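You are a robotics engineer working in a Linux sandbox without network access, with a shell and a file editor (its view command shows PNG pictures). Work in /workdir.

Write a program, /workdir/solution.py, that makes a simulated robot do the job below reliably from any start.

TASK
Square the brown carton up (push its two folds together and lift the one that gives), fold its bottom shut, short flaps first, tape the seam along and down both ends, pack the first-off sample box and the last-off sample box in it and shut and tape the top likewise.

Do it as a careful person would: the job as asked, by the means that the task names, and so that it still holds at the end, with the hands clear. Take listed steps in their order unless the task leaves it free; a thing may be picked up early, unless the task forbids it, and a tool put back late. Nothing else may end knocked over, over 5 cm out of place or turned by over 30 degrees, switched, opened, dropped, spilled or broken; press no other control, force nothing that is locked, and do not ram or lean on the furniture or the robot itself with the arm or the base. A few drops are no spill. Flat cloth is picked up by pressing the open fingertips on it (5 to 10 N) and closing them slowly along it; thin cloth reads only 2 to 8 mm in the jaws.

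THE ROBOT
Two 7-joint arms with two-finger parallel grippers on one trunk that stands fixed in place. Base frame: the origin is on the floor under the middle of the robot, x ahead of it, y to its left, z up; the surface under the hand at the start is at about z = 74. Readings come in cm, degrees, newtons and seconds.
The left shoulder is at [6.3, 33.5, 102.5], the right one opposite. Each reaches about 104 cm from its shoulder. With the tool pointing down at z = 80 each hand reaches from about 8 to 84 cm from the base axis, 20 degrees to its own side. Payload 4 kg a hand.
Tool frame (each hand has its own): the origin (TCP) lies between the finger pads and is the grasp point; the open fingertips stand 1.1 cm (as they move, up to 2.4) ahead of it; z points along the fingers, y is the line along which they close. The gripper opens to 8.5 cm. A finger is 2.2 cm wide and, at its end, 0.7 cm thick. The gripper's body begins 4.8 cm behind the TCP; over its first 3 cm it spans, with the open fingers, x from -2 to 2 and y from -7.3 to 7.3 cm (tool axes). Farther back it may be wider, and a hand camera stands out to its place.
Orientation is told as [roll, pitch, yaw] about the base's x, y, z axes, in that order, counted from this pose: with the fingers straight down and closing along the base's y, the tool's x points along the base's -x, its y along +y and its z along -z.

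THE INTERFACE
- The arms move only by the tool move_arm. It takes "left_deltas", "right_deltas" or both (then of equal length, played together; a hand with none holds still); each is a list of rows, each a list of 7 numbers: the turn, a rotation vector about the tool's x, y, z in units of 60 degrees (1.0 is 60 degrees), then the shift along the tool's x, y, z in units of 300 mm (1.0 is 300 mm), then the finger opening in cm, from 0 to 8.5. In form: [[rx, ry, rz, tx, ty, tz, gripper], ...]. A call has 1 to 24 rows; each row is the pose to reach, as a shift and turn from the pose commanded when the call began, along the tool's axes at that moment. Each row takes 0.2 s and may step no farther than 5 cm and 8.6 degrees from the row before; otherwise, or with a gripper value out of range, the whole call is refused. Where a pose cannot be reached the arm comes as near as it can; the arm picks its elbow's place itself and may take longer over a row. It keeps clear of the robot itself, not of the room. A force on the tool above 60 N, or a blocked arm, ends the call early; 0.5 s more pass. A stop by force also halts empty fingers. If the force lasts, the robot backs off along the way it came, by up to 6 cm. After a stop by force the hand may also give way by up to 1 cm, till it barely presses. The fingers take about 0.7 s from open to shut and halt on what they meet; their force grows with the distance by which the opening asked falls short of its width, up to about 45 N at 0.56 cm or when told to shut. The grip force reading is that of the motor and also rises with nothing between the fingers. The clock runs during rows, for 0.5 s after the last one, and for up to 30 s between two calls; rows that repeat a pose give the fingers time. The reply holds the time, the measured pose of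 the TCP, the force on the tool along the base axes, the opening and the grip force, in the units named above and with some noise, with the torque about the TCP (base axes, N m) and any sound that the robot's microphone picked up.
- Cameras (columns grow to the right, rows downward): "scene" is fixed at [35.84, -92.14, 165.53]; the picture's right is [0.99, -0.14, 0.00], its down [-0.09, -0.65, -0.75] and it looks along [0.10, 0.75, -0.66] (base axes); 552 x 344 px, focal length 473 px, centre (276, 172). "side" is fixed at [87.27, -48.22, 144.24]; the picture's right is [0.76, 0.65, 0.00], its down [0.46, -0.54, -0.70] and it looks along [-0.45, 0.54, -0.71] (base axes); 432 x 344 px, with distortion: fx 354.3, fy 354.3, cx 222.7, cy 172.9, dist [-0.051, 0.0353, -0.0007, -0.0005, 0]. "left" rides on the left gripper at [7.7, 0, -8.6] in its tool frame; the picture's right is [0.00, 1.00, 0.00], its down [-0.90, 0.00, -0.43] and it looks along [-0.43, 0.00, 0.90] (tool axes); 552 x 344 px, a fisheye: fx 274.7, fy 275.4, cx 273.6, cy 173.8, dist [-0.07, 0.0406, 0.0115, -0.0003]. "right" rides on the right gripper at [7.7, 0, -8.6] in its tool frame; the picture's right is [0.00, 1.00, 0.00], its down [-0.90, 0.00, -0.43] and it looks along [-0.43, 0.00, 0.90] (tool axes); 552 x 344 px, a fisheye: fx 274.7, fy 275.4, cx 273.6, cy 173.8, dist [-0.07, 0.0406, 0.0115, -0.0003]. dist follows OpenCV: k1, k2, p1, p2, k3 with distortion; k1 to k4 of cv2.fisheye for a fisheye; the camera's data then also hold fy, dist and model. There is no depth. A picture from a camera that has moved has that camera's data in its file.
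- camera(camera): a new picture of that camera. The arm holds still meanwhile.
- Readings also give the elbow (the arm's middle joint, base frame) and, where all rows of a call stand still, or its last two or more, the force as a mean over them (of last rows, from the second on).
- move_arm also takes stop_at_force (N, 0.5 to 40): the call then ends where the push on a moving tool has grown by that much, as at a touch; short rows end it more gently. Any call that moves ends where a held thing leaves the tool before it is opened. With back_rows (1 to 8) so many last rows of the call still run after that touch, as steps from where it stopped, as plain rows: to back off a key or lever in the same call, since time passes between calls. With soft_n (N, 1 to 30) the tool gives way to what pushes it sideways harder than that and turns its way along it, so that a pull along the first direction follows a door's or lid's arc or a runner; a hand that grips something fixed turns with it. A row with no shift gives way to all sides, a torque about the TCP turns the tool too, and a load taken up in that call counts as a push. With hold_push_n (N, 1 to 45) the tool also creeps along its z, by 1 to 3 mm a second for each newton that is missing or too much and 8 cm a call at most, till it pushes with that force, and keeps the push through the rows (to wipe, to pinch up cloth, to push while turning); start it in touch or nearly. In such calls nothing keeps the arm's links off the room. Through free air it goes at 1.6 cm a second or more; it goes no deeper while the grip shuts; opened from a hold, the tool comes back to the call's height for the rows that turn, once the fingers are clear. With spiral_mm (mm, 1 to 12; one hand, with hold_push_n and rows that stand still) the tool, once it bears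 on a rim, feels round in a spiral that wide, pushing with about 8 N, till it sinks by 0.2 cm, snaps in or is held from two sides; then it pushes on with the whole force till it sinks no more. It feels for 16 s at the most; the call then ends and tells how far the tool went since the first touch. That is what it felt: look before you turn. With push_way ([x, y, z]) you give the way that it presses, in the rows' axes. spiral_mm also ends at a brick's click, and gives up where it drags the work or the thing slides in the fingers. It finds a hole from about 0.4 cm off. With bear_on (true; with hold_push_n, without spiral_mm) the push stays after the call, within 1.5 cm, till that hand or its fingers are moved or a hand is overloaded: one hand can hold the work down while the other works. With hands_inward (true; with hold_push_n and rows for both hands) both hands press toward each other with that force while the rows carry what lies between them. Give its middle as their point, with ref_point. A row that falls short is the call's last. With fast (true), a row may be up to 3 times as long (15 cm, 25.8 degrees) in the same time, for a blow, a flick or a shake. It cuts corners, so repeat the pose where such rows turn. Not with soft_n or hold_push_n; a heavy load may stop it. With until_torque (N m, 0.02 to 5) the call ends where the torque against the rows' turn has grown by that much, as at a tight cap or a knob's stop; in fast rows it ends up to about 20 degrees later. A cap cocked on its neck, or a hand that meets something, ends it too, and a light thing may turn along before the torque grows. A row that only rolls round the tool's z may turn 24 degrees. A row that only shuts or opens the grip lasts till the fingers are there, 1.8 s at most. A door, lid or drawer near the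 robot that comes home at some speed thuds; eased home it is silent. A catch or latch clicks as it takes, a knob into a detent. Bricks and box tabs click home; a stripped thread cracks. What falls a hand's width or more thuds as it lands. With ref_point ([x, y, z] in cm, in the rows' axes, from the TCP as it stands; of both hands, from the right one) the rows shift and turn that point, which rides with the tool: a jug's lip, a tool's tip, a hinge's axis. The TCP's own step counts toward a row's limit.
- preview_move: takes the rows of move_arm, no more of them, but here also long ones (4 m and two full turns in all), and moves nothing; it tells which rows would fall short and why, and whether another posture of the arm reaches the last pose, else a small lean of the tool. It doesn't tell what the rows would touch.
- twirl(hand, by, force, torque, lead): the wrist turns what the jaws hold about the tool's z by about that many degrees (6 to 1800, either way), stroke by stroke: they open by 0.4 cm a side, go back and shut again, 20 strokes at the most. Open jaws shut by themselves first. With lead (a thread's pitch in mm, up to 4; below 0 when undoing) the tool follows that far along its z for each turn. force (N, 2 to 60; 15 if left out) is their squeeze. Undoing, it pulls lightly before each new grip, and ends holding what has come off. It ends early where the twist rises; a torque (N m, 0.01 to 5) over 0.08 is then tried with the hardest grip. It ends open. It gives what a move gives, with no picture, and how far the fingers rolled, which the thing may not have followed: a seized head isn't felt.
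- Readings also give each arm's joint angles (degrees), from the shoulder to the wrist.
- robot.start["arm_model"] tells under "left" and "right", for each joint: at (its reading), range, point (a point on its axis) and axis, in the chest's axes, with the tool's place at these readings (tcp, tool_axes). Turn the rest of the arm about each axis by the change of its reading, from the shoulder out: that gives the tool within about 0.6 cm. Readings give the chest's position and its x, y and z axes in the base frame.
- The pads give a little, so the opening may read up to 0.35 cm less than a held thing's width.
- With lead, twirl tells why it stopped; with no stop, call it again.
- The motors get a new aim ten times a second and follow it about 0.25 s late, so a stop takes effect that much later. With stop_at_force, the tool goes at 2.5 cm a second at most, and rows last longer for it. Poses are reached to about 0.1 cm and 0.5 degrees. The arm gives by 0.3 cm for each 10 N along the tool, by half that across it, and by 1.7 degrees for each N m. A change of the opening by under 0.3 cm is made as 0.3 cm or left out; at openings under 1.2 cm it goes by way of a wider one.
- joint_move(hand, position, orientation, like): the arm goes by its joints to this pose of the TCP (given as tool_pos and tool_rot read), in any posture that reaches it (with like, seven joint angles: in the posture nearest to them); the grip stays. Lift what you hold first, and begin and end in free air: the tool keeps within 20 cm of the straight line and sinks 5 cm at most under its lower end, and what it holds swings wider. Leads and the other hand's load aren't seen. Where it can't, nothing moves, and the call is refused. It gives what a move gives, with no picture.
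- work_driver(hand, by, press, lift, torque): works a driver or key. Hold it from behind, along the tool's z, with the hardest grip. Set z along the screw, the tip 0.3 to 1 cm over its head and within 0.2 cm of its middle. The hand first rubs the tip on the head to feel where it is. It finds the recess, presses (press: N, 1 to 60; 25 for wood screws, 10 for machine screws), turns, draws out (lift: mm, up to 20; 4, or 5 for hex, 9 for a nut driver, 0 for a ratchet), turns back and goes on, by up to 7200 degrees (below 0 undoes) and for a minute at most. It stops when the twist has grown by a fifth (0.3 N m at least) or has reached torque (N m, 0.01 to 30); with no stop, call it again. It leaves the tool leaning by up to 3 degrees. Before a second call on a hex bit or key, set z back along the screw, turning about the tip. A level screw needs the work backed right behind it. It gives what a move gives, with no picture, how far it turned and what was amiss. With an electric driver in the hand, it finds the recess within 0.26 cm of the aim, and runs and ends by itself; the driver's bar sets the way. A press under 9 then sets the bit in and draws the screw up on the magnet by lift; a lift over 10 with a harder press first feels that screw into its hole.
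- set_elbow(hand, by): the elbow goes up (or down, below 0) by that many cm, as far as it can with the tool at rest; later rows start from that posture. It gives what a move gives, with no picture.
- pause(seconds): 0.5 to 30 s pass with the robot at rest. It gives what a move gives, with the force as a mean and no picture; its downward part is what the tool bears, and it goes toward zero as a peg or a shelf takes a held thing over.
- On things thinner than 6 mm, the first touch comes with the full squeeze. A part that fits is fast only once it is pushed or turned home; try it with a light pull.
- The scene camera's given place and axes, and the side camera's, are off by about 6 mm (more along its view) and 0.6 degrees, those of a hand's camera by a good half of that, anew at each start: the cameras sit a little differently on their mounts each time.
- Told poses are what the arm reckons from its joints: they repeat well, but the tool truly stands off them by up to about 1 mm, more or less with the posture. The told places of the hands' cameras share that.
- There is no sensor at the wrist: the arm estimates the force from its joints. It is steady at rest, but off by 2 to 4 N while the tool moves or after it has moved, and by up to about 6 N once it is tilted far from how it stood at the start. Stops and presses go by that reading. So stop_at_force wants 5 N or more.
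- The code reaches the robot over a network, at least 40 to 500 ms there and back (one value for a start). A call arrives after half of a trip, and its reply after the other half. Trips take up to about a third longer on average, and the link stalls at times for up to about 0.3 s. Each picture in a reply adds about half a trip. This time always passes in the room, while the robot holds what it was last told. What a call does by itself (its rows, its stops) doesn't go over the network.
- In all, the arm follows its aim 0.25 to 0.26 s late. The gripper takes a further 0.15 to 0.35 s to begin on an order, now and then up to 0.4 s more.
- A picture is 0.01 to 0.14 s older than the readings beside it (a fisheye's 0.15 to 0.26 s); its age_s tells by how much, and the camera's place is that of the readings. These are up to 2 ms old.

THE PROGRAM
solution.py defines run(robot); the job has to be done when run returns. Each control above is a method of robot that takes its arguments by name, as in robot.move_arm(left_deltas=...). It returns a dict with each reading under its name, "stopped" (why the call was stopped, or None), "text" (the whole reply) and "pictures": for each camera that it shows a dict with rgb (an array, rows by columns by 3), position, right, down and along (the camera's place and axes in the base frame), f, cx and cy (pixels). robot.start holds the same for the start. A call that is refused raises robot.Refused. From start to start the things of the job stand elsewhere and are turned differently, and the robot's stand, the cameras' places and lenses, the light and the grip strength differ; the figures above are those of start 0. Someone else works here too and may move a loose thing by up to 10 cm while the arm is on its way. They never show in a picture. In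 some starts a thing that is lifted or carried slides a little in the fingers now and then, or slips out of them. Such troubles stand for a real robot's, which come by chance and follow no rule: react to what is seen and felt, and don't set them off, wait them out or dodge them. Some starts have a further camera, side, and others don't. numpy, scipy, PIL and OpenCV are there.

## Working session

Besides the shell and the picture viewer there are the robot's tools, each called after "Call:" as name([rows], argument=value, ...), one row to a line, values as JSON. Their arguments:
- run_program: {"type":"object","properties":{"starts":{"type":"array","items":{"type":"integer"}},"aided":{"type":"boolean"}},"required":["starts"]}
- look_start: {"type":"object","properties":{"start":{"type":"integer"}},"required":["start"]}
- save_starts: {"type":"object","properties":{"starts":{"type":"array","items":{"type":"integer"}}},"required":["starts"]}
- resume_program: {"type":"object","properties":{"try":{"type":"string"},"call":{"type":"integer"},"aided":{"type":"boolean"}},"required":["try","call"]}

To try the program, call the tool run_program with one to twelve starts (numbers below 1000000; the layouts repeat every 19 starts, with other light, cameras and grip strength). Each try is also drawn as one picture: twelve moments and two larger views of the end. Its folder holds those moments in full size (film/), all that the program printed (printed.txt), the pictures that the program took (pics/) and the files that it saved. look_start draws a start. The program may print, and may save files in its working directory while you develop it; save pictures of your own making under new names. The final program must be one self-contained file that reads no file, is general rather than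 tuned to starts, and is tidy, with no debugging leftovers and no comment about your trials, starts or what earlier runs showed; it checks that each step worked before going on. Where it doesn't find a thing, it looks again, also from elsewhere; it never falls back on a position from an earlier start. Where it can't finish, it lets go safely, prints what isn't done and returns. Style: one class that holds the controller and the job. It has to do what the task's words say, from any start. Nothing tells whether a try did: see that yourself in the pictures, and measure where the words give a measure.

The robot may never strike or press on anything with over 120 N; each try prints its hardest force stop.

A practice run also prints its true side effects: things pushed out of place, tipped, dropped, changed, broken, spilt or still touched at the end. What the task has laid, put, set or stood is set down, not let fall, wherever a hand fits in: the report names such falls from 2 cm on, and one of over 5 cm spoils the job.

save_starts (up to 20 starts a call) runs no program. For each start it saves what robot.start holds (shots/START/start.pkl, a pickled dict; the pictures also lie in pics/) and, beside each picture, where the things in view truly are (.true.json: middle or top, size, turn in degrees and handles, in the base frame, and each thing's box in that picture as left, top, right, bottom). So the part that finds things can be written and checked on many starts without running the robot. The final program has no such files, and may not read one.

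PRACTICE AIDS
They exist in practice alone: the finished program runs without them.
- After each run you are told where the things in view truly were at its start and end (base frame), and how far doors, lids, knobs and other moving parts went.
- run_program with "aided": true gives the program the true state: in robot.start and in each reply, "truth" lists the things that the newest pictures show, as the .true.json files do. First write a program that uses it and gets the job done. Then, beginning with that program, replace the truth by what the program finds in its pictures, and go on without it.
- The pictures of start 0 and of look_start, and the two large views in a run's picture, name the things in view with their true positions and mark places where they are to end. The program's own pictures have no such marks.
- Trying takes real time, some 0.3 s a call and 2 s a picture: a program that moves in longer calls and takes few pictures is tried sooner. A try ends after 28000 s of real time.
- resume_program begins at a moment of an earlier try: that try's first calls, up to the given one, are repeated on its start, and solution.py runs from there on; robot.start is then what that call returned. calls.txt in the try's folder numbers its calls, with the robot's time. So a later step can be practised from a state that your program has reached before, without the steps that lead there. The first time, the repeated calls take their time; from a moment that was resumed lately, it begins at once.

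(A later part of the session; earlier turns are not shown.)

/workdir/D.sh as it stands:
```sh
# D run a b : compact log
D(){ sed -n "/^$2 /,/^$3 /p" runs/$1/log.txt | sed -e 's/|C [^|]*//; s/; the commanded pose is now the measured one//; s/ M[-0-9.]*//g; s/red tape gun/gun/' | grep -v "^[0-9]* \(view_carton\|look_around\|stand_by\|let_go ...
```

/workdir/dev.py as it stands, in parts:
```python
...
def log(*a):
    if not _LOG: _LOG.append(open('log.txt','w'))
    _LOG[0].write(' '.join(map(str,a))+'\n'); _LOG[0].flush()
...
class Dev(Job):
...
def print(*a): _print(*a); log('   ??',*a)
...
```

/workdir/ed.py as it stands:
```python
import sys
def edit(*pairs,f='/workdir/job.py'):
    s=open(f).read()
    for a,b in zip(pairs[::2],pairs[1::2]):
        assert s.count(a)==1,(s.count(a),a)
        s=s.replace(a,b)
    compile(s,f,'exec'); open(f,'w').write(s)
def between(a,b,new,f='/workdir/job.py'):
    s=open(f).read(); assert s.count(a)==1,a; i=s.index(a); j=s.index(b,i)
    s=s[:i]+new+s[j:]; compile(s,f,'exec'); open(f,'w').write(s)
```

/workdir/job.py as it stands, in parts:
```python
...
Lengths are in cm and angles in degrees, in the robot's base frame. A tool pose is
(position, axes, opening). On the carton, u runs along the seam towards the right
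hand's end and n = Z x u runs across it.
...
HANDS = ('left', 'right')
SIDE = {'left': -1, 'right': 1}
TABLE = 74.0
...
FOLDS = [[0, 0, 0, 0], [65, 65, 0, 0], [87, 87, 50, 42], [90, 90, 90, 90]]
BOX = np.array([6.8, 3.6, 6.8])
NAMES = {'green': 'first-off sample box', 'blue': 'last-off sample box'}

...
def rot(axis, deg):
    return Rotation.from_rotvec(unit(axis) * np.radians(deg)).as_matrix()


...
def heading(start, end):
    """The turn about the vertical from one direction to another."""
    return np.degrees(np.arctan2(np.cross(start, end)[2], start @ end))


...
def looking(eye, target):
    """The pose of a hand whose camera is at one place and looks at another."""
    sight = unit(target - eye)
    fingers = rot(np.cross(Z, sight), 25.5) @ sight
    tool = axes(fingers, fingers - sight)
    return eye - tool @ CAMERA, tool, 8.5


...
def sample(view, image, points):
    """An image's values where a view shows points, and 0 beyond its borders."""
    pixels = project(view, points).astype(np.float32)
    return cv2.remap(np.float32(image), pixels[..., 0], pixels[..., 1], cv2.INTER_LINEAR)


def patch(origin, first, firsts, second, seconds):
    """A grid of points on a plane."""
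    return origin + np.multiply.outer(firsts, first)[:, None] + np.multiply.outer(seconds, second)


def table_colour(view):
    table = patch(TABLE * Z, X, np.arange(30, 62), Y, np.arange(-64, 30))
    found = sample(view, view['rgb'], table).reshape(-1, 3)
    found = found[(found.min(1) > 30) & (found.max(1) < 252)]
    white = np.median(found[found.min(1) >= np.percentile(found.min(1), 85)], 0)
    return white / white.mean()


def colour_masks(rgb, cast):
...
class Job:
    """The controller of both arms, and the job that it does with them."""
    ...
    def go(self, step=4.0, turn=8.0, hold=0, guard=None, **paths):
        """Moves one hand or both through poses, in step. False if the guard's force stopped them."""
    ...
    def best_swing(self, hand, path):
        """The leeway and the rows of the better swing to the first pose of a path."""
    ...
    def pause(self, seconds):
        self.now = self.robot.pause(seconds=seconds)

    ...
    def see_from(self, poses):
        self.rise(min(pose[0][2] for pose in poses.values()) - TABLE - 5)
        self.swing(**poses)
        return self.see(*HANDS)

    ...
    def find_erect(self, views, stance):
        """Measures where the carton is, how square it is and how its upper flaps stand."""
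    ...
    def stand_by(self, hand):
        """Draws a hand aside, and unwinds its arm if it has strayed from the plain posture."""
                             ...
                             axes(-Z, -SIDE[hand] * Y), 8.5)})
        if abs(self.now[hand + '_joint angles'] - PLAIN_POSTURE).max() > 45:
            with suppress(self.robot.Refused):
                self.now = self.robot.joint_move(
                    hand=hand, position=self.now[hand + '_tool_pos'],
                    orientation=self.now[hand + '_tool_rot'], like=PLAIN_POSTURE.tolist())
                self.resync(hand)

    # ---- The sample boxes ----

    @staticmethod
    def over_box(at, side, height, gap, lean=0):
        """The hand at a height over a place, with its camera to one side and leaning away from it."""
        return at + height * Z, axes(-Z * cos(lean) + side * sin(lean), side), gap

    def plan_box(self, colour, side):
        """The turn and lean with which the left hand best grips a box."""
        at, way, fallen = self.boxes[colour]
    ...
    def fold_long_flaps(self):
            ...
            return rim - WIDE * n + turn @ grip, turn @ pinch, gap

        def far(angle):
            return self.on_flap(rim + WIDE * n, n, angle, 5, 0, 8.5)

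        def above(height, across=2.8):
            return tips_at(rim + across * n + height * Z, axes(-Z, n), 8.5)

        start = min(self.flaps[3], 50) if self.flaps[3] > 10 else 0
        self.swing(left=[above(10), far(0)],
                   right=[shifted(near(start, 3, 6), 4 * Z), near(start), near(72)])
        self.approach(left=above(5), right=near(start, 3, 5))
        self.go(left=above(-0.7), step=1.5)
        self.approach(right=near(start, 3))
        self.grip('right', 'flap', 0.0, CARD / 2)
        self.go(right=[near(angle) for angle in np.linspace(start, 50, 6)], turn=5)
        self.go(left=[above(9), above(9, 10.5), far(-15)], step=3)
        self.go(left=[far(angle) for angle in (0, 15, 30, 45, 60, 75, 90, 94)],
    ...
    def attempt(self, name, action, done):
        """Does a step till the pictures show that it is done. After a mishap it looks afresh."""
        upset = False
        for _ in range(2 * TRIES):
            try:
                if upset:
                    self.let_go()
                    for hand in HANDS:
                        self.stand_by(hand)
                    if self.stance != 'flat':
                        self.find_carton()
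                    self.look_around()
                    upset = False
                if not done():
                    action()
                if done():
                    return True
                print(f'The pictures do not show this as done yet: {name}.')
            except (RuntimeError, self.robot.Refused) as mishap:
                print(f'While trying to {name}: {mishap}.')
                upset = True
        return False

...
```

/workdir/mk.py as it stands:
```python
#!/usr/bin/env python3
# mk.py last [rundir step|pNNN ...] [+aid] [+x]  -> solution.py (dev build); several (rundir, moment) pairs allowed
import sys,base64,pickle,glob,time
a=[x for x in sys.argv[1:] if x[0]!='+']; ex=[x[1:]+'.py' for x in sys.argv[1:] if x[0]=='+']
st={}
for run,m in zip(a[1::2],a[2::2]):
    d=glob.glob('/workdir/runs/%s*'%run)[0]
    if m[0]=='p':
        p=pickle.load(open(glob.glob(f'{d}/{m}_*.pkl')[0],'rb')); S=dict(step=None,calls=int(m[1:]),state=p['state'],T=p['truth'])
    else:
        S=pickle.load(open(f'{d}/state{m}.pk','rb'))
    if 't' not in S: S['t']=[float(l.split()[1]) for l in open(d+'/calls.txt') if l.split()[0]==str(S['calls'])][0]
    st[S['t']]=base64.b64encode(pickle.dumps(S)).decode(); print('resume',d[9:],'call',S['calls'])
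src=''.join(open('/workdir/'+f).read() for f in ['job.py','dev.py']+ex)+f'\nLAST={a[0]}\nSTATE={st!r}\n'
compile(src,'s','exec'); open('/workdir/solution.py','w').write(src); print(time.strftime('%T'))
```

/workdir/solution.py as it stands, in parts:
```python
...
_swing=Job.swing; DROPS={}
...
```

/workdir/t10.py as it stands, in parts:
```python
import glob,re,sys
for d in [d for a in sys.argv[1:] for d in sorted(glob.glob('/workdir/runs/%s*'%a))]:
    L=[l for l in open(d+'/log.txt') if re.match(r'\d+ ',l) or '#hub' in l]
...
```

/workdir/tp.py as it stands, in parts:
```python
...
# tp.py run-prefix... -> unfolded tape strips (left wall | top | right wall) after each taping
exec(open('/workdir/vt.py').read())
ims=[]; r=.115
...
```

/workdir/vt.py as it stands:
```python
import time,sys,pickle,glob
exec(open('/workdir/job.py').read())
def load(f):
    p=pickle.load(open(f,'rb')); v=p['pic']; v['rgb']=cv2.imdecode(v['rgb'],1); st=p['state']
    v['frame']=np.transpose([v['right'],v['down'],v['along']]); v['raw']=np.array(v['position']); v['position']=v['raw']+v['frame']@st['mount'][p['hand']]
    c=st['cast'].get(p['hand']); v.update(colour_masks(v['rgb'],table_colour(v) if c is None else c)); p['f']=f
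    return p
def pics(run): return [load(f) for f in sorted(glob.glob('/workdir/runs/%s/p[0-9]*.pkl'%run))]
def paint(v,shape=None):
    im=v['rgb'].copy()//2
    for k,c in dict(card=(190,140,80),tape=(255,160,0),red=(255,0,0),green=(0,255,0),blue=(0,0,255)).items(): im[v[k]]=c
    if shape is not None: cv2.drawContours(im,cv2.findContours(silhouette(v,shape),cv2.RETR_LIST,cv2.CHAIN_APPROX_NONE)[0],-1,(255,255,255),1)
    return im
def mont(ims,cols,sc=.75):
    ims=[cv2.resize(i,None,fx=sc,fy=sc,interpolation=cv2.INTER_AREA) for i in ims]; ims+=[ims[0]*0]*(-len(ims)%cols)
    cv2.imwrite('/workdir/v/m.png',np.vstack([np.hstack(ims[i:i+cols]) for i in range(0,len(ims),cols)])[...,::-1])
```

```bash
cd /workdir && for d in runs/046_*; do echo "--- $d"; grep -E "== drop|left the tool|@@.*leaflet|!q|slide_open.*>>|>>.*slide_open" $d/log.txt | sed -e 's/; the commanded.*//; s/-off sample box//; s/(left hand): the held thing left the tool//' | cut -c1-110; echo "slides: $(grep -c '^[0-9]* slide_open' $d/log.txt)"; done; grep -B1 ">>.*carry_box.*left the tool" runs/046_*/log.txt | grep "|l" | sed -e 's/|C.*//; s/runs.046_start//; s/.log.txt//' | cut -c1-70
```

```text
--- runs/046_start65
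   >> 62 place_flat:875 stopped in row 3 (right hand): the held thing left the tool
   >> 219 tape:1337 stopped in row 3 
== drop first 21.5 call 285 ([43.2, 19.6, 77.4], -28.0, 0)
== drop first 19.5 call 338 ([43.7, 15.8, 77.4], -48.0, 0)
== drop last 22.9 call 411 ([53.6, 21.1, 77.4], 18.0, 0)
== drop last 14.5 call 464 ([48.2, 10.6, 77.4], 52.0, 0)
slides: 10
--- runs/046_start71
   >> 62 place_flat:875 stopped in row 11 
   >> 73 square:919 stopped in row 5 
   >> 80 square:934 stopped in row 6 (right hand): the held thing left the tool
   >> 254 carry_box:750 stopped in row 6 
== drop first 19.4 call 286 ([40.5, 17.0, 77.4], -32.0, 0)
   >> 315 carry_box:750 stopped in row 5 
   >> 345 carry_box:750 stopped in row 5 
== drop first 21.6 call 401 ([40.5, 17.3, 77.4], 123.0, 0)
== drop last 17.9 call 474 ([53.4, 9.0, 75.8], -147.0, 90)
== drop last 16.6 call 567 ([48.5, 14.2, 77.4], 37.0, 0)
slides: 20
--- runs/046_start72
   >> 61 place_flat:875 stopped in row 11 (right hand): the held thing left the tool
   >> 73 square:920 stopped in row 11 
== drop first 17.5 call 255 ([40.8, 16.0, 77.4], -46.0, 0)
== drop first 22.2 call 308 ([39.6, 22.8, 77.4], 134.0, 0)
== drop last 19.0 call 381 ([47.9, 12.7, 77.4], 38.0, 0)
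== drop last 17.8 call 458 ([46.3, 12.1, 77.4], 41.0, 0)
slides: 20
--- runs/046_start73
   >> 28 carry_box:750 stopped in row 3 
   >> 87 place_flat:875 stopped in row 19 
   >> 99 square:920 stopped in row 12 
   >> 197 hold_side:1101 stopped in row 3 
== drop first 22.8 call 281 ([49.8, 20.9, 77.4], -24.0, 0)
   >> 312 carry_box:752 heard: thud / stopped in row 6 
== drop first 21.5 call 355 ([45.4, 17.4, 77.4], 17.0, 0)
   >> 407 _drop_swing:1564 stopped in row 4 
== drop last 17.3 call 490 ([37.2, 16.0, 75.8], -139.0, 90)
== drop last 13.0 call 553 ([39.1, 20.3, 77.4], 85.0, 180)
   >> 582 carry_box:750 stopped in row 5 
slides: 0
--- runs/046_start75
   >> 47 _drop_swing:1564 heard: thud / stopped in row 3 
   >> 98 place_flat:875 stopped in row 21 (right hand): the held thing left the tool
   >> 110 square:920 stopped in row 13 
   >> 289 tape:1337 stopped in row 3 
== drop first 23.2 call 354 ([44.4, 21.1, 77.4], -24.0, 0)
== drop first 22.3 call 407 ([44.6, 18.2, 77.4], -35.0, 0)
== drop last 23.8 call 480 ([51.4, 16.1, 77.4], -163.0, 0)
== drop last 13.8 call 533 ([43.1, 14.4, 75.8], -141.0, 90)
   >> 618 carry_box:750 stopped in row 5 
slides: 10
--- runs/046_start76
   >> 77 place_flat:875 stopped in row 5 (right hand): the held thing left the tool
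   >> 93 square:933 stopped in row 3 (right hand): the held thing left the tool
   >> 206 tape:1337 stopped in row 3 
== drop first 21.5 call 273 ([48.0, 19.8, 77.4], 150.0, 0)
== drop first 23.8 call 326 ([47.1, 17.7, 75.8], 163.0, 90)
   >> 356 _drop_swing:1564 heard: thud / stopped in row 3 
   >> 438 carry_box:750 stopped in row 5 
== drop last 18.5 call 470 ([40.1, 13.6, 77.4], -152.0, 0)
   >> 513 carry_box:752 heard: thud / stopped in row 1 
== drop last 14.1 call 556 ([43.9, 8.2, 75.8], -179.0, 90)
slides: 20
--- runs/046_start78
   >> 62 place_flat:875 stopped in row 19 
   >> 73 square:919 stopped in row 5 
== drop first 20.2 call 254 ([41.6, 10.0, 75.8], -63.0, 90)
   >> 296 _drop_swing:1564 heard: thud / stopped in row 15 
   >> 328 carry_box:752 stopped in row 9 
   >> 360 carry_box:752 heard: thud / stopped in row 3 
== drop first 21.7 call 436 ([42.7, 19.1, 77.4], 149.0, 0)
   >> 465 carry_box:750 heard: thud / stopped in row 7 
== drop last 17.9 call 538 ([49.3, 9.0, 75.8], -9.0, 90)
== drop last 14.8 call 626 ([45.9, 8.4, 77.4], -157.0, 0)
slides: 30
--- runs/046_start81
   !q 7 _drop_swing:1564 left 175,-36,107,72,34,95,-151
   !q 76 _drop_swing:1564 left 174,-76,77,108,72,98,159
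   !q 77 place_flat:873 left 174,-85,85,113,84,92,156
   !q 78 place_flat:874 left 174,-87,86,113,86,92,156
   >> 79 place_flat:875 stopped in row 11 (right hand): the held thing left the tool
   !q 79 place_flat:875 left 174,-85,84,102,84,94,173
   !q 80 place_flat:875 left 174,-84,84,102,84,95,173
   !q 81 view_carton:575 left 176,-74,73,94,73,105,176
   !q 88 square:913 left 173,-41,141,114,34,34,-142
   !q 91 let_go:1369 left 173,-41,141,114,34,34,-142
== drop first 21.3 call 297 ([40.4, 18.9, 77.4], 147.0, 0)
== drop first 23.0 call 350 ([40.8, 18.7, 77.4], 139.0, 0)
== drop last 19.2 call 423 ([49.2, 15.6, 77.4], -152.0, 0)
== drop last 15.2 call 488 ([47.1, 14.7, 77.4], -139.0, 0)
slides: 5
71-254 carry_box:750 t561 |l 39.9,28.9,95.3 F1,0,-0 g3.28 M0.04 
71-315 carry_box:750 t684 |l 40.3,17.0,90.6 F1,0,-1 g3.32 M-0.11 
71-345 carry_box:750 t742 |l 40.3,16.8,92.6 F1,-0,-0 g3.28 M-0.01 
73-28 carry_box:750 t62 |l 51.2,9.2,88.1 F-1,-2,-1 g3.19 M0.20 
73-312 carry_box:752 t762 |l 51.1,28.8,87.5 F0,-1,1 g3.19 M0.14 
73-582 carry_box:750 t1390 |l 38.9,20.1,90.7 F0,-0,-0 g3.19 M-0.02 
75-618 carry_box:750 t1415 |l 42.8,29.0,90.7 F-0,1,-1 g3.31 M0.08 
76-438 carry_box:750 t951 |l 37.0,28.9,90.7 F2,-2,2 g3.32 M0.29 
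76-513 carry_box:752 t1089 |l 39.9,29.0,98.5 F-2,-2,4 g3.29 M0.20 
78-328 carry_box:752 t762 |l 41.0,29.0,79.8 F-0,-1,1 g6.47 M0.16 
78-360 carry_box:752 t826 |l 41.0,29.0,90.7 F-1,-1,-1 g6.47 M0.16 
78-465 carry_box:750 t1052 |l 42.7,19.3,96.0 F-0,0,-1 g3.28 M-0.11 
```

```bash
cd /workdir && grep -n "??" runs/046_start65/log.txt runs/046_start81/log.txt | head; grep -B14 -A3 "flap is not in" runs/046_start65/log.txt | cut -c1-200; grep -B8 -A3 "met something" runs/046_start81/log.txt | cut -c1-220
```

```text
runs/046_start65/log.txt:96:   ?? While trying to fold the long bottom flaps: the flap is not in the fingers.
runs/046_start65/log.txt:254:   ?? While trying to pack the first-off sample box: test drop.
runs/046_start65/log.txt:297:   ?? While trying to pack the first-off sample box: test drop.
runs/046_start65/log.txt:357:   ?? While trying to pack the last-off sample box: test drop.
runs/046_start65/log.txt:399:   ?? While trying to pack the last-off sample box: test drop.
runs/046_start81/log.txt:83:   ?? While trying to square the carton up: a hand met something.
runs/046_start81/log.txt:279:   ?? While trying to pack the first-off sample box: test drop.
runs/046_start81/log.txt:322:   ?? While trying to pack the first-off sample box: test drop.
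runs/046_start81/log.txt:383:   ?? While trying to pack the last-off sample box: test drop.
runs/046_start81/log.txt:435:   ?? While trying to pack the last-off sample box: test drop.
== 5 fold the short bottom flaps call 98 21:20:31
99 _drop_swing:1564 t219 |l 44.0,10.1,101.5 F-0,-1,-1 g0.00 M0.13 |r 44.2,-18.0,101.5 F-1,1,1 g0.00 M-0.09 |C 36.9,-3.9,86.1 y-90 t90 W90 B0,-0,0,0 T-0,-0,0,0 || l 20,15,2,98,-22,62,-98 r -3,14,-11,10
100 fold_short_f:1037 t221 |l 44.0,10.1,96.4 F-1,-1,-1 g0.00 M0.11 |r 44.2,-18.0,96.4 F-2,-0,2 g0.00 M-0.08 |C 36.9,-3.9,86.1 y-90 t90 W90 B0,-0,0,0 T-0,-0,0,0 || l 19,19,2,104,-24,54,-94 r -2,18,-11,
101 fold_short_f:1038 t224 |l 44.1,1.6,91.7 F-1,-2,3 g0.00 M0.07 |r 44.2,-9.5,91.6 F-2,1,4 g0.00 M-0.06 |C 37.0,-3.9,86.1 y-91 t90 W90 B113,114,0,0 T-0,-0,1,0 || l 28,26,-0,102,-25,44,-102 r 7,24,-15,
103 fold_short_f:1040 t233 |l 44.1,4.9,95.9 F-0,-1,-2 g0.00 M0.12 |r 44.2,-12.9,96.0 F-2,2,1 g0.00 M-0.32 |C 37.0,-3.9,86.1 y-91 t90 W90 B67,68,0,0 T-0,-0,1,0 || l 25,21,1,101,-24,52,-101 r 3,19,-14,1
104 view_carton:575 t234 |l 44.1,4.9,105.0 F-0,-0,-2 g0.00 M-0.01 |r 44.2,-12.8,105.0 F-2,0,-0 g0.00 M0.10 |C 37.0,-3.9,86.1 y-91 t90 W90 B67,68,0,0 T-0,-0,1,0 || l 26,16,2,90,-20,67,-107 r 4,14,-13,9
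105 _drop_swing:1564 t236 |l 46.9,9.4,109.9 F0,-0,-1 g8.55 M0.06 |r 41.3,-17.4,110.0 F-2,2,1 g7.72 M-0.27 |C 37.0,-3.9,86.1 y-91 t90 W90 B67,68,0,0 T-0,-0,1,0 || l 25,20,3,73,-12,85,-99 r 7,6,-10,91,-
   #carton 108 inverted 44.2,-3.9 -90 W90 60,79,-1,14 q0.92 err 0.01,0.04 0.7
== 6 fold the long bottom flaps call 108 21:20:59
109 _drop_swing:1564 t245 |l 47.0,-4.0,102.1 F0,-1,-2 g8.52 M0.07 |r 38.9,-18.9,102.5 F-3,-2,0 g2.96 M0.09 |C 37.0,-3.9,86.1 y-91 t90 W90 B67,68,0,0 T-0,-0,1,0 || l 36,35,-12,62,7,83,-46 r -37,28,-24,
110 fold_long_fl:1063 t247 |l 46.9,-4.0,97.0 F-0,0,1 g8.52 M0.13 |r 38.8,-17.9,98.2 F-2,-1,1 g2.96 M-0.15 |C 37.0,-3.9,86.1 y-91 t90 W90 B67,68,0,0 T-0,-0,1,0 || l 36,37,-11,69,7,75,-47 r -36,33,-24,1
111 fold_long_fl:1064 t249 |l 47.0,-4.0,91.5 F2,-2,2 g8.52 M0.11 |C 37.0,-3.9,86.1 y-91 t90 W90 B96,96,0,0 T-0,-0,1,0 || l 36,40,-11,75,7,66,-47
112 fold_long_fl:1065 t251 |r 38.2,-13.5,95.9 F-2,-3,2 g2.96 M-0.20 |C 37.4,-1.4,86.1 y-98 t90 W87 B96,96,1,0 T-0,-0,1,1 || r -31,36,-26,120,-53,63,129
113 fold_long_fl:1066 t254 |r 38.1,-13.5,95.9 F-2,-1,2 g0.00 M-0.23 |C 37.4,-1.3,86.1 y-98 t90 W87 B96,96,1,0 T-0,-0,1,1 || r -31,35,-26,120,-53,62,129
   ?? While trying to fold the long bottom flaps: the flap is not in the fingers.
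114 let_go:1369 t255 |r 38.1,-13.5,95.9 F-2,-0,1 g2.00 M-0.22 |C 37.4,-1.3,86.1 y-98 t90 W87 B96,96,1,0 T-0,-0,1,1 || r -31,35,-26,120,-53,62,129
115 let_go:1371 t257 |r 38.6,-17.0,99.7 F-1,-2,1 g2.00 M-0.04 |C 37.4,-1.3,86.1 y-98 t90 W87 B96,96,1,0 T-0,-0,1,1 || r -35,31,-24,116,-49,71,124
116 let_go:1369 t258 |l 47.0,-3.9,91.4 F1,1,3 g8.55 M0.08 |C 37.4,-1.3,86.1 y-98 t90 W87 B96,96,1,0 T-0,-0,1,1 || l 36,40,-11,75,8,66,-47
   !q 81 view_carton:575 left 176,-74,73,94,73,105,176
82 _drop_swing:1564 t177 |l 45.6,5.9,99.0 F-1,-1,1 g8.51 M0.20 |r 41.1,-20.5,100.1 F1,-1,-1 g8.51 M0.18 |C 43.6,0.0,74.2 y-90 t0 W2 B0,-0,0,0 T0,-,0,0 || l 167,-44,102,88,40,78,4 r -13,10,-28,107,-6,59,-114
83 _drop_swing:1564 t182 |l 46.9,6.6,104.0 F-1,-2,1 g8.51 M0.12 |r 41.1,-20.5,100.1 F-1,-0,-2 g8.51 M0.09 |C 43.6,0.0,74.2 y-90 t0 W2 B0,-0,0,0 T0,-,0,0 || l 170,-30,124,82,15,75,-122 r -13,10,-28,107,-6,59,-114
   #carton 86 flat 43.7,-6.9 -90 W0 0,0,0,0 q0.97 err 0.09,0.11 -0.0
87 _drop_swing:1564 t186 |l 43.6,13.4,90.2 F-0,-2,2 g5.04 M0.07 |r 43.7,-26.3,86.2 F0,0,-0 g5.04 M-0.07 |C 43.6,0.0,74.2 y-90 t0 W2 B0,-0,0,0 T0,-,0,0 || l 166,-30,133,108,20,49,-132 r -1,27,-21,112,21,46,-123
88 square:913 t191 |l 43.7,13.4,79.9 F-1,-2,2 g5.04 M0.15 |r 43.7,-26.3,76.2 F-2,-0,2 g5.04 M0.10 |C 43.6,0.0,74.2 y-90 t0 W2 B0,-0,0,0 T0,-,0,0 || l 173,-41,141,114,34,34,-142 r 6,39,-13,117,30,29,-132
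   >> 88 square:913 stopped in row 6 (right hand): the force on the tool changed by as much as was asked; the commanded pose now lies on the row's line, as far along as the tool got
   !q 88 square:913 left 173,-41,141,114,34,34,-142
   ?? While trying to square the carton up: a hand met something.
89 let_go:1369 t193 |r 43.7,-26.3,76.2 F-1,-0,1 g5.04 M0.11 |C 43.6,0.0,74.2 y-90 t0 W2 B0,-0,0,0 T0,-,0,0 || r 6,39,-13,117,30,29,-132
90 let_go:1371 t194 |r 43.7,-25.9,82.2 F-1,-0,-1 g5.04 M-0.02 |C 43.6,0.0,74.2 y-90 t0 W2 B0,-0,0,0 T0,-,0,0 || r 3,32,-17,115,24,39,-127
91 let_go:1369 t196 |l 43.7,13.4,79.8 F-1,-2,2 g5.04 M0.15 |C 43.6,0.0,74.2 y-90 t0 W2 B0,-0,0,0 T0,-,0,0 || l 173,-41,141,114,34,34,-142
```

```bash
cd /workdir && head -12 runs/046_start81/log.txt | sed -e 's/|C [^|]*//; s/ F[-0-9,]* g[0-9.]* M[-0-9.]*//g' | cut -c1-200; echo; for f in runs/04[0-6]*/log.txt; do grep -B1 -E "^== (6|14) " $f | grep "#carton" | awk '{print $7}'; done | awk -F, '{print $4}' | sort -n | uniq -c | tr '\n' ';'; echo; python3 - <<'E'
import pickle,glob
for i in range(19):
    s=pickle.load(open(f'/workdir/shots/{i}/start.pkl','rb')); print(i,[round(x) for x in s['left_joint angles']],[round(x) for x in s['right_joint angles']],[round(x) for x in s['left_tool_pos']],[round(x) for x in s['right_tool_pos']],[round(x) for x in s['left_tool_rot']])
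E
```

```text
== 0 find the things call 0 21:16:21
1 look_around:525 t1 |r 52.9,-12.5,104.0 || r 5,32,-34,69,18,84,143
2 _drop_swing:1564 t7 |l 44.5,30.8,108.1 |r 47.1,-25.2,107.6 || l 141,-13,130,90,10,82,-28 r 14,15,5,84,-1,82,-26
3 _drop_swing:1564 t9 |l 45.0,30.0,109.0 |r 45.1,-30.0,109.0 || l 149,-12,139,88,8,83,-100 r 17,11,16,86,-3,83,-91
7 _drop_swing:1564 t13 |l 45.0,6.0,109.0 |r 45.0,-56.0,109.0 || l 175,-36,107,72,34,95,-151 r -13,20,27,75,-9,87,-51
   !q 7 _drop_swing:1564 left 175,-36,107,72,34,95,-151
   #box 10 green True 28.1,19.4 False err -0.16,-0.02 1.7 tilt 0
   #box 10 blue True 54.0,26.7 False err -0.03,0.02 3.9 tilt 0
   #gun 10 True q0.85 44.6,-30.4 right way up err 0.26,-0.20 -0.0 tilt 0
11 _drop_swing:1564 t33 |l 42.5,7.3,104.1 |r 36.8,-19.7,104.1  || l 158,-38,96,90,31,77,-140 r 21,1,7,108,-11,66,-112
15 _drop_swing:1564 t39 |l 42.0,7.8,107.0 |r 42.0,-20.2,107.0 || l 168,-47,82,83,47,100,-78 r 18,10,-1,91,0,79,-19
   #survey 44.0,-4.0 43.0,0.0 29 0.13,-0.05,-0.30 -0.01,0.52,-0.43

      1 -3;      4 -2;     16 -1;      7 -0;      8 0;      1 10;      1 12;      1 14;
0 [29, 26, 51, 87, -21, 76, -156] [-14, 32, -51, 83, 25, 77, 141] [51, 36, 101] [51, -19, 101] [0, 0, 0]
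1 [-30, 23, -56, 84, 19, 83, 154] [-3, 33, -41, 78, 21, 77, 142] [47, 27, 107] [52, -15, 100] [0, 0, 0]
2 [4, 32, -33, 73, 18, 79, 143] [-17, 16, -50, 90, 12, 80, 146] [53, 13, 101] [42, -19, 107] [0, 0, 0]
3 [4, 35, 44, 72, -24, 82, -141] [14, 21, -23, 80, 8, 81, 142] [55, 51, 101] [45, -10, 106] [0, 0, 0]
4 [-9, 19, -46, 88, 14, 79, 142] [-16, 29, -50, 82, 22, 79, 146] [43, 16, 106] [50, -21, 103] [0, 0, 0]
5 [-44, 40, -74, 84, 38, 84, 150] [5, 23, -36, 84, 13, 77, 138] [51, 36, 102] [45, -11, 104] [0, 0, 0]
6 [-5, 17, -39, 88, 10, 79, 146] [-2, 19, -40, 80, 12, 85, 143] [43, 17, 106] [44, -15, 109] [0, 0, 0]
7 [2, 24, -42, 81, 16, 82, 136] [-34, 34, -76, 84, 33, 87, 139] [45, 11, 106] [48, -26, 106] [0, 0, 0]
8 [-7, 21, -26, 88, 9, 73, 160] [-12, 31, -50, 78, 23, 82, 143] [48, 25, 102] [51, -19, 104] [0, 0, 0]
9 [-5, 28, -37, 80, 16, 78, 148] [-39, 40, -83, 92, 39, 84, 134] [51, 19, 103] [47, -28, 101] [0, 0, 0]
10 [14, 19, -22, 77, 7, 85, 144] [28, 33, 53, 84, -26, 76, -153] [44, 12, 109] [54, -36, 99] [0, 0, 0]
11 [-35, 27, -64, 90, 24, 78, 149] [-14, 16, -48, 85, 12, 85, 146] [47, 28, 103] [42, -18, 109] [0, 0, 0]
12 [17, 22, -22, 78, 8, 82, 141] [-37, 30, -74, 81, 28, 90, 145] [45, 9, 106] [47, -27, 109] [0, 0, 0]
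13 [39, 18, -7, 84, 2, 78, 134] [34, 25, 71, 91, -24, 81, -142] [38, 3, 105] [46, -42, 104] [0, 0, 0]
14 [-38, 27, -86, 88, 27, 89, 132] [-17, 15, -49, 86, 11, 84, 148] [41, 22, 109] [42, -19, 109] [0, 0, 0]
15 [-7, 26, -36, 81, 16, 78, 150] [-20, 31, -56, 86, 26, 77, 142] [50, 20, 103] [50, -22, 101] [0, 0, 0]
16 [-8, 33, -48, 77, 24, 80, 141] [-25, 32, -62, 87, 29, 78, 141] [52, 17, 102] [49, -23, 101] [0, 0, 0]
17 [-15, 26, -46, 81, 19, 80, 149] [-36, 32, -76, 82, 30, 89, 142] [50, 22, 104] [47, -27, 108] [0, 0, 0]
18 [9, 35, -30, 72, 17, 78, 142] [48, 20, 77, 93, -20, 83, -149] [53, 10, 100] [44, -38, 107] [0, 0, 0]
```

```bash
cd /workdir && python3 - <<'E'
import glob,re,numpy as np
for f in sorted(glob.glob('runs/04[36]*/log.txt')):
    Q={'l':[],'r':[]}
    for l in open(f):
        if '||' in l:
            for h,q in re.findall(r'\b([lr]) (-?\d+(?:,-?\d+){6})',l.split('||')[1]): Q[h].append(list(map(int,q.split(','))))
    print(f[5:16],*[(h,int(abs(np.array(q)[:,0]).max()),int(np.array(q)[:,1].min()),int(abs(np.array(q)[:,2]).max())) for h,q in Q.items()],open(f).read().count('joint_move'))
E
python3 -c "
import pickle;s=pickle.load(open('/workdir/shots/5/start.pkl','rb'));print(s['arm_model']['left']['range'])"
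```

```text
043_start10 ('l', 68, 6, 126) ('r', 109, -4, 79) 0
043_start14 ('l', 64, 8, 108) ('r', 114, -4, 92) 1
043_start19 ('l', 66, 8, 126) ('r', 128, -6, 90) 1
043_start22 ('l', 64, 5, 126) ('r', 122, -6, 92) 0
043_start24 ('l', 65, 2, 104) ('r', 109, -4, 90) 0
043_start25 ('l', 68, 4, 124) ('r', 103, -5, 92) 0
043_start26 ('l', 68, 4, 121) ('r', 110, -4, 90) 0
043_start28 ('l', 67, 8, 115) ('r', 95, -5, 85) 0
043_start32 ('l', 68, 10, 119) ('r', 102, -16, 97) 0
043_start35 ('l', 66, 7, 126) ('r', 110, -4, 92) 0
043_start37 ('l', 64, 11, 104) ('r', 108, -6, 85) 0
043_start8/ ('l', 67, 10, 118) ('r', 131, -52, 159) 5
046_start65 ('l', 70, 8, 104) ('r', 83, -6, 86) 1
046_start71 ('l', 67, 7, 127) ('r', 70, -5, 84) 1
046_start72 ('l', 68, 6, 122) ('r', 78, -5, 86) 1
046_start73 ('l', 75, 6, 125) ('r', 67, -4, 92) 0
046_start75 ('l', 67, 8, 110) ('r', 78, -5, 90) 1
046_start76 ('l', 69, 6, 125) ('r', 66, -5, 90) 0
046_start78 ('l', 69, 8, 124) ('r', 70, -15, 96) 1
046_start81 ('l', 176, -87, 141) ('r', 72, -4, 93) 1
[[-175.0, 175.0], [-126.0, 126.0], [-175.0, 175.0], [2.0, 145.0], [-175.0, 175.0], [-117.0, 117.0], [-175.0, 175.0]]
```

```bash
cd /workdir && python3 - <<'E'
exec(open('ed.py').read())
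edit('''        start = min(self.flaps[3], 50) if self.flaps[3] > 10 else 0
''','''        start = min(self.flaps[3], 50) if self.flaps[3] > 20 else self.flaps[3] / 3
''','''                if not done():
                    action()
''','''                if not done():
                    self.unwind()
                    action()
''','''    # ---- The sample boxes ----
''','''    def unwind(self):
        """Brings back an arm whose shoulder has turned over."""
        for hand in HANDS:
            if abs(self.now[hand + '_joint angles'][0]) > 100:
                self.stand_by(hand)

    # ---- The sample boxes ----
''')
E
cp x.py x_near.py; cat > x.py <<'E'
import os
RNG=np.random.default_rng(int.from_bytes(os.urandom(4),'big')); _swing=Job.swing; DROPS={}
WHO=['green'] if RNG.random()<.5 else ['blue']
def _drop_swing(s,**paths):
    name=s.held.get('left',[''])[0]
    if name in [NAMES[c] for c in WHO] and s.stance=='upright' and isinstance(paths.get('left'),list) and paths['left'][0][0][1]<10 and name not in DROPS:
        DROPS[name]=1; goal=paths['left'][0]; y=RNG.uniform(goal[0][1]-1,13)
        rows=s.best_swing('left',paths['left'])[1]; del s.held['left']
        rows=[(p,R,g if p[1]>y else g+1.5) for p,R,g in rows]+[(*goal[:2],goal[2]+1.5)]*3
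        s.go(step=4.8,turn=8.5,left=rows); s.pause(1); t=s.robot.cur.get(name)
        log('== drop',name,'%.1f'%y,'call',s.robot.n,t and (t['centre'],t['yaw'],t['tilt']))
        raise RuntimeError('test drop')
    _swing(s,**paths)
Dev.swing=_drop_swing
def AFTER(s):
    s.see_from({h:looking(s.at+[0,-SIDE[h]*(3 if h=='left' else 30),36],s.at+[1,0,0]) for h in HANDS})
    log('== boxes',*[(s.robot.T[n]['centre'],s.robot.T[n]['yaw'],s.robot.T[n]['tilt']) for n in NAMES.values()])
E
./mk.py 12 046_start72 11 +x
```

```text
resume runs/046_start72 call 242
21:50:23
```

Call:
resume_program(try="runs/046_start72", call=242, aided=true)

```text
start 72: the program ran to its end; ended at 700 s after 59 calls; force stops 0; side effects: sample last was dropped, not set down; last-off sample box was let fall 19 cm into its place; picture: runs/047_start72/film.png
truly, at the start (base frame, cm): brown carton middle [49.2, -5.4, 74.2], turned -98.0 degrees; first-off sample box middle [32.6, 16.9, 77.4], turned -65.0 degrees; brown carton inside top [44.8, -4.7, 81.3], turned -98.0 degrees; last-off sample box middle [50.3, 10.3, 77.4], turned 28.0 degrees; brown carton back wall middle [47.1, -19.2, 75.1], turned to 178.0 degrees (shut 90.0, open 0.0); brown carton back top flap middle [55.7, -20.5, 75.1], turned to 0.0 degrees (shut 90.0, open 0.0); brown carton right wall middle [46.7, -22.2, 74.4], turned to 2.0 degrees (shut 90.0, open 0.0); brown carton right top flap middle [54.9, -23.4, 74.4], turned to -0.0 degrees (shut 90.0, open 0.0); brown carton back bottom flap middle [38.6, -17.9, 75.1], turned to 0.0 degrees (shut 90.0, open 0.0); brown carton right bottom flap middle [38.5, -21.0, 74.4], turned to -0.0 degrees (shut 90.0, open 0.0); brown carton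 front top flap middle [57.7, -6.6, 74.2], turned to 0.0 degrees (shut 90.0, open 0.0); brown carton left wall middle [49.6, -2.4, 74.8], turned to 2.0 degrees (shut 90.0, open 0.0); brown carton left top flap middle [57.8, -3.6, 74.8], turned to 0.0 degrees (shut 90.0, open 0.0); brown carton front bottom flap middle [40.6, -4.1, 74.2], turned to 0.0 degrees (shut 90.0, open 0.0); brown carton left bottom flap middle [41.5, -1.2, 74.8], turned to 0.0 degrees (shut 90.0, open 0.0); leaflet middle [77.4, -4.6, 87.3], turned -96.0 degrees
truly, at the end (base frame, cm): brown carton middle [51.2, -3.8, 79.2], turned -90.0 degrees; first-off sample box middle [43.9, 0.7, 78.1], turned -89.0 degrees; brown carton inside top [44.1, -3.8, 74.8], turned -90.0 degrees; last-off sample box middle [48.3, -9.5, 78.1], turned 83.0 degrees; brown carton front top flap middle [51.3, -3.8, 87.9], turned to -1.2 degrees (shut 90.0, open 0.0); brown carton back top flap middle [37.0, -3.9, 87.9], turned to 1.3 degrees (shut 90.0, open 0.0); brown carton right top flap middle [44.2, -14.0, 87.5], turned to -0.0 degrees (shut 90.0, open 0.0); brown carton left top flap middle [44.0, 6.3, 87.5], turned to 0.0 degrees (shut 90.0, open 0.0); brown carton back wall middle [36.9, -3.9, 79.2], turned to 90.4 degrees (shut 90.0, open 0.0); brown carton right wall middle [44.1, -14.0, 79.2], turned to 89.6 degrees (shut 90.0, open 0.0); brown carton left wall middle [44.0, 6.3, 79.2], turned to 89.6 degrees (shut 90.0, open 0.0); brown carton front bottom flap middle [47.7, -3.8, 74.2], turned to 90.0 degrees (shut 90.0, open 0.0); brown carton right bottom flap middle [44.1, -10.5, 74.5], turned to 89.7 degrees (shut 90.0, open 0.0); brown carton back bottom flap middle [40.4, -3.9, 74.2], turned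 to 90.0 degrees (shut 90.0, open 0.0); brown carton left bottom flap middle [44.0, 2.8, 74.5], turned to 89.7 degrees (shut 90.0, open 0.0); leaflet middle [77.4, -4.6, 87.3], turned -96.0 degrees
truly, parts that move: brown carton back wall turns from 90 (shut) to 0 (open) degrees: 178 at the start, 45.3 to 178 on the way, 90.4 at the end; brown carton back top flap turns from 90 (shut) to 0 (open) degrees: 0 at the start, 0 to 1.8 on the way, 1.3 at the end; brown carton right wall turns from 90 (shut) to 0 (open) degrees: 2 at the start, 2 to 134.7 on the way, 89.6 at the end; brown carton right top flap turns from 90 (shut) to 0 (open) degrees: -0 at the start, -0 to -0 on the way, -0 at the end; brown carton back bottom flap turns from 90 (shut) to 0 (open) degrees: 0 at the start, 0 to 90.3 on the way, 90 at the end; brown carton right bottom flap turns from 90 (shut) to 0 (open) degrees: -0 at the start, -0 to 112.7 on the way, 89.7 at the end; brown carton front top flap turns from 90 (shut) to 0 (open) degrees: 0 at the start, -1.2 to 0.9 on the way, -1.2 at the end; brown carton left wall turns from 90 (shut) to 0 (open) degrees: 2 at the start, 2 to 134.7 on the way, 89.6 at the end
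While trying to pack the last-off sample box: test drop.
```

```bash
cd /workdir && cat runs/045_start39/pics/$(ls runs/045_start39/pics | grep left.json | tail -1) | cut -c1-500; echo; cat > tp2.py <<'E'
#!/usr/bin/env python3
# tp2.py run-prefix -> unfolded strips (left wall | top | right wall), bottom and top, from a run's own pictures
exec(open('/workdir/vt.py').read())
import json
from multiprocessing import Pool
r=.115
def view(f):
    v=json.load(open(f)); v['position']=np.array(v['position']); v['frame']=np.transpose([v['right'],v['down'],v['along']]); v['file']=f; return v
def one(d):
    F=sorted(glob.glob(d+'/pics/*_left.json')+glob.glob(d+'/pics/*_right.json'),key=lambda f:int(f.split('/')[-1].split('_')[0])); V=[view(f) for f in F]; last={}
    for a,b in zip(V,V[1:]):
        w=a['position']-b['position']
        if 'left' in a['file'] and 'right' in b['file'] and abs(np.linalg.norm(w)-46)<1.5 and abs(heading(X,w)-55)<3:
            last['inverted' if a['position'][2]>TABLE+40 else 'upright']=a,b
    ims=[]
    for st in('inverted','upright'):
        im=np.zeros((96,336,3),np.uint8)
        if st in last:
            P=last[st]
            for v in P:
                v['rgb']=cv2.imread(v['file'][:-4]+'png')[...,::-1].copy(); v.update(colour_masks(v['rgb'],table_colour(v)))
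            j=object.__new__(Job); j.bottom_shut=st=='upright'; j.u=rot(Z,210)@X; j.at=np.array([42,0,TABLE]); j.stance=st; j.flaps=FOLDS[0]
            ok=j.find_erect(P,st); u,n,rim=j.u,j.n,j.rim; a=np.arange(-5.5,5.5,r); S=lambda v,*p:sample(v,v['rgb'],patch(*p))
            Q=[S(P[0],rim-10.35*u,n,a,Z,np.arange(-8.5,.4,r)),S(P[0],rim+.7*Z,n,a,u,np.arange(-10.35,0,r)),S(P[1],rim+.7*Z,n,a,u,np.arange(0,10.35,r)),S(P[1],rim+10.35*u,n,a,Z,np.arange(.4,-8.5,-r))]
            for i in(0,2): Q[i][:6,-1]=255
            im=cv2.resize(np.uint8(np.hstack(Q)),(336,96)); im[-1]=0; im[:,-2:]=0
        cv2.putText(im,'%s %s'%(d.split('start')[-1],dict(inverted='bottom',upright='top')[st]),(2,92),0,.4,(255,255,0),1); ims.append(im)
    return ims
D=[d for a in sys.argv[1:] for d in sorted(glob.glob('/workdir/runs/%s*'%a))]
with Pool(4) as p: ims=sum(p.map(one,D),[])
mont(ims,min(4,len(ims)),1)
E
chmod +x tp2.py; time ./tp2.py 045_; awk 'length>104' job.py | wc -l
```

```text
{"position": [56.01, 18.62, 110.81], "right": [0.8188, -0.574, -0.0024], "down": [-0.4618, -0.6613, 0.5912], "along": [-0.3409, -0.483, -0.8066], "f": 274.7, "cx": 273.6, "cy": 173.8, "fy": 275.4, "dist": [-0.07, 0.0406, 0.0115, -0.0003], "model": "fisheye", "age_s": 0.17}

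0
real	0m34.267s
user	1m5.674s
sys	0m0.250s
```

View /workdir/v/m.png

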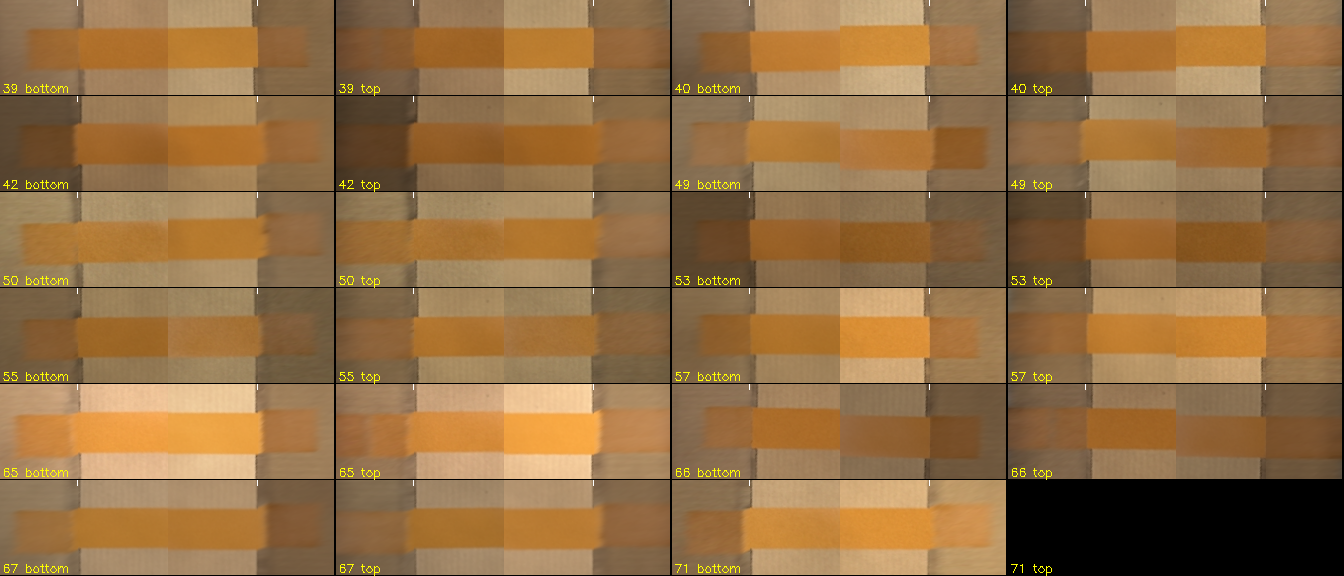

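```bash
cd /workdir && cp job.py solution.py && cp job.py job_048.py && python3 -m pyflakes solution.py 2>&1 | head; python3 -c "import ast;ast.parse(open('/workdir/solution.py').read());print('ok')"; grep -c "Spy\|pickle" solution.py
```

```text
python3.13: No module named pyflakes
ok
0
```

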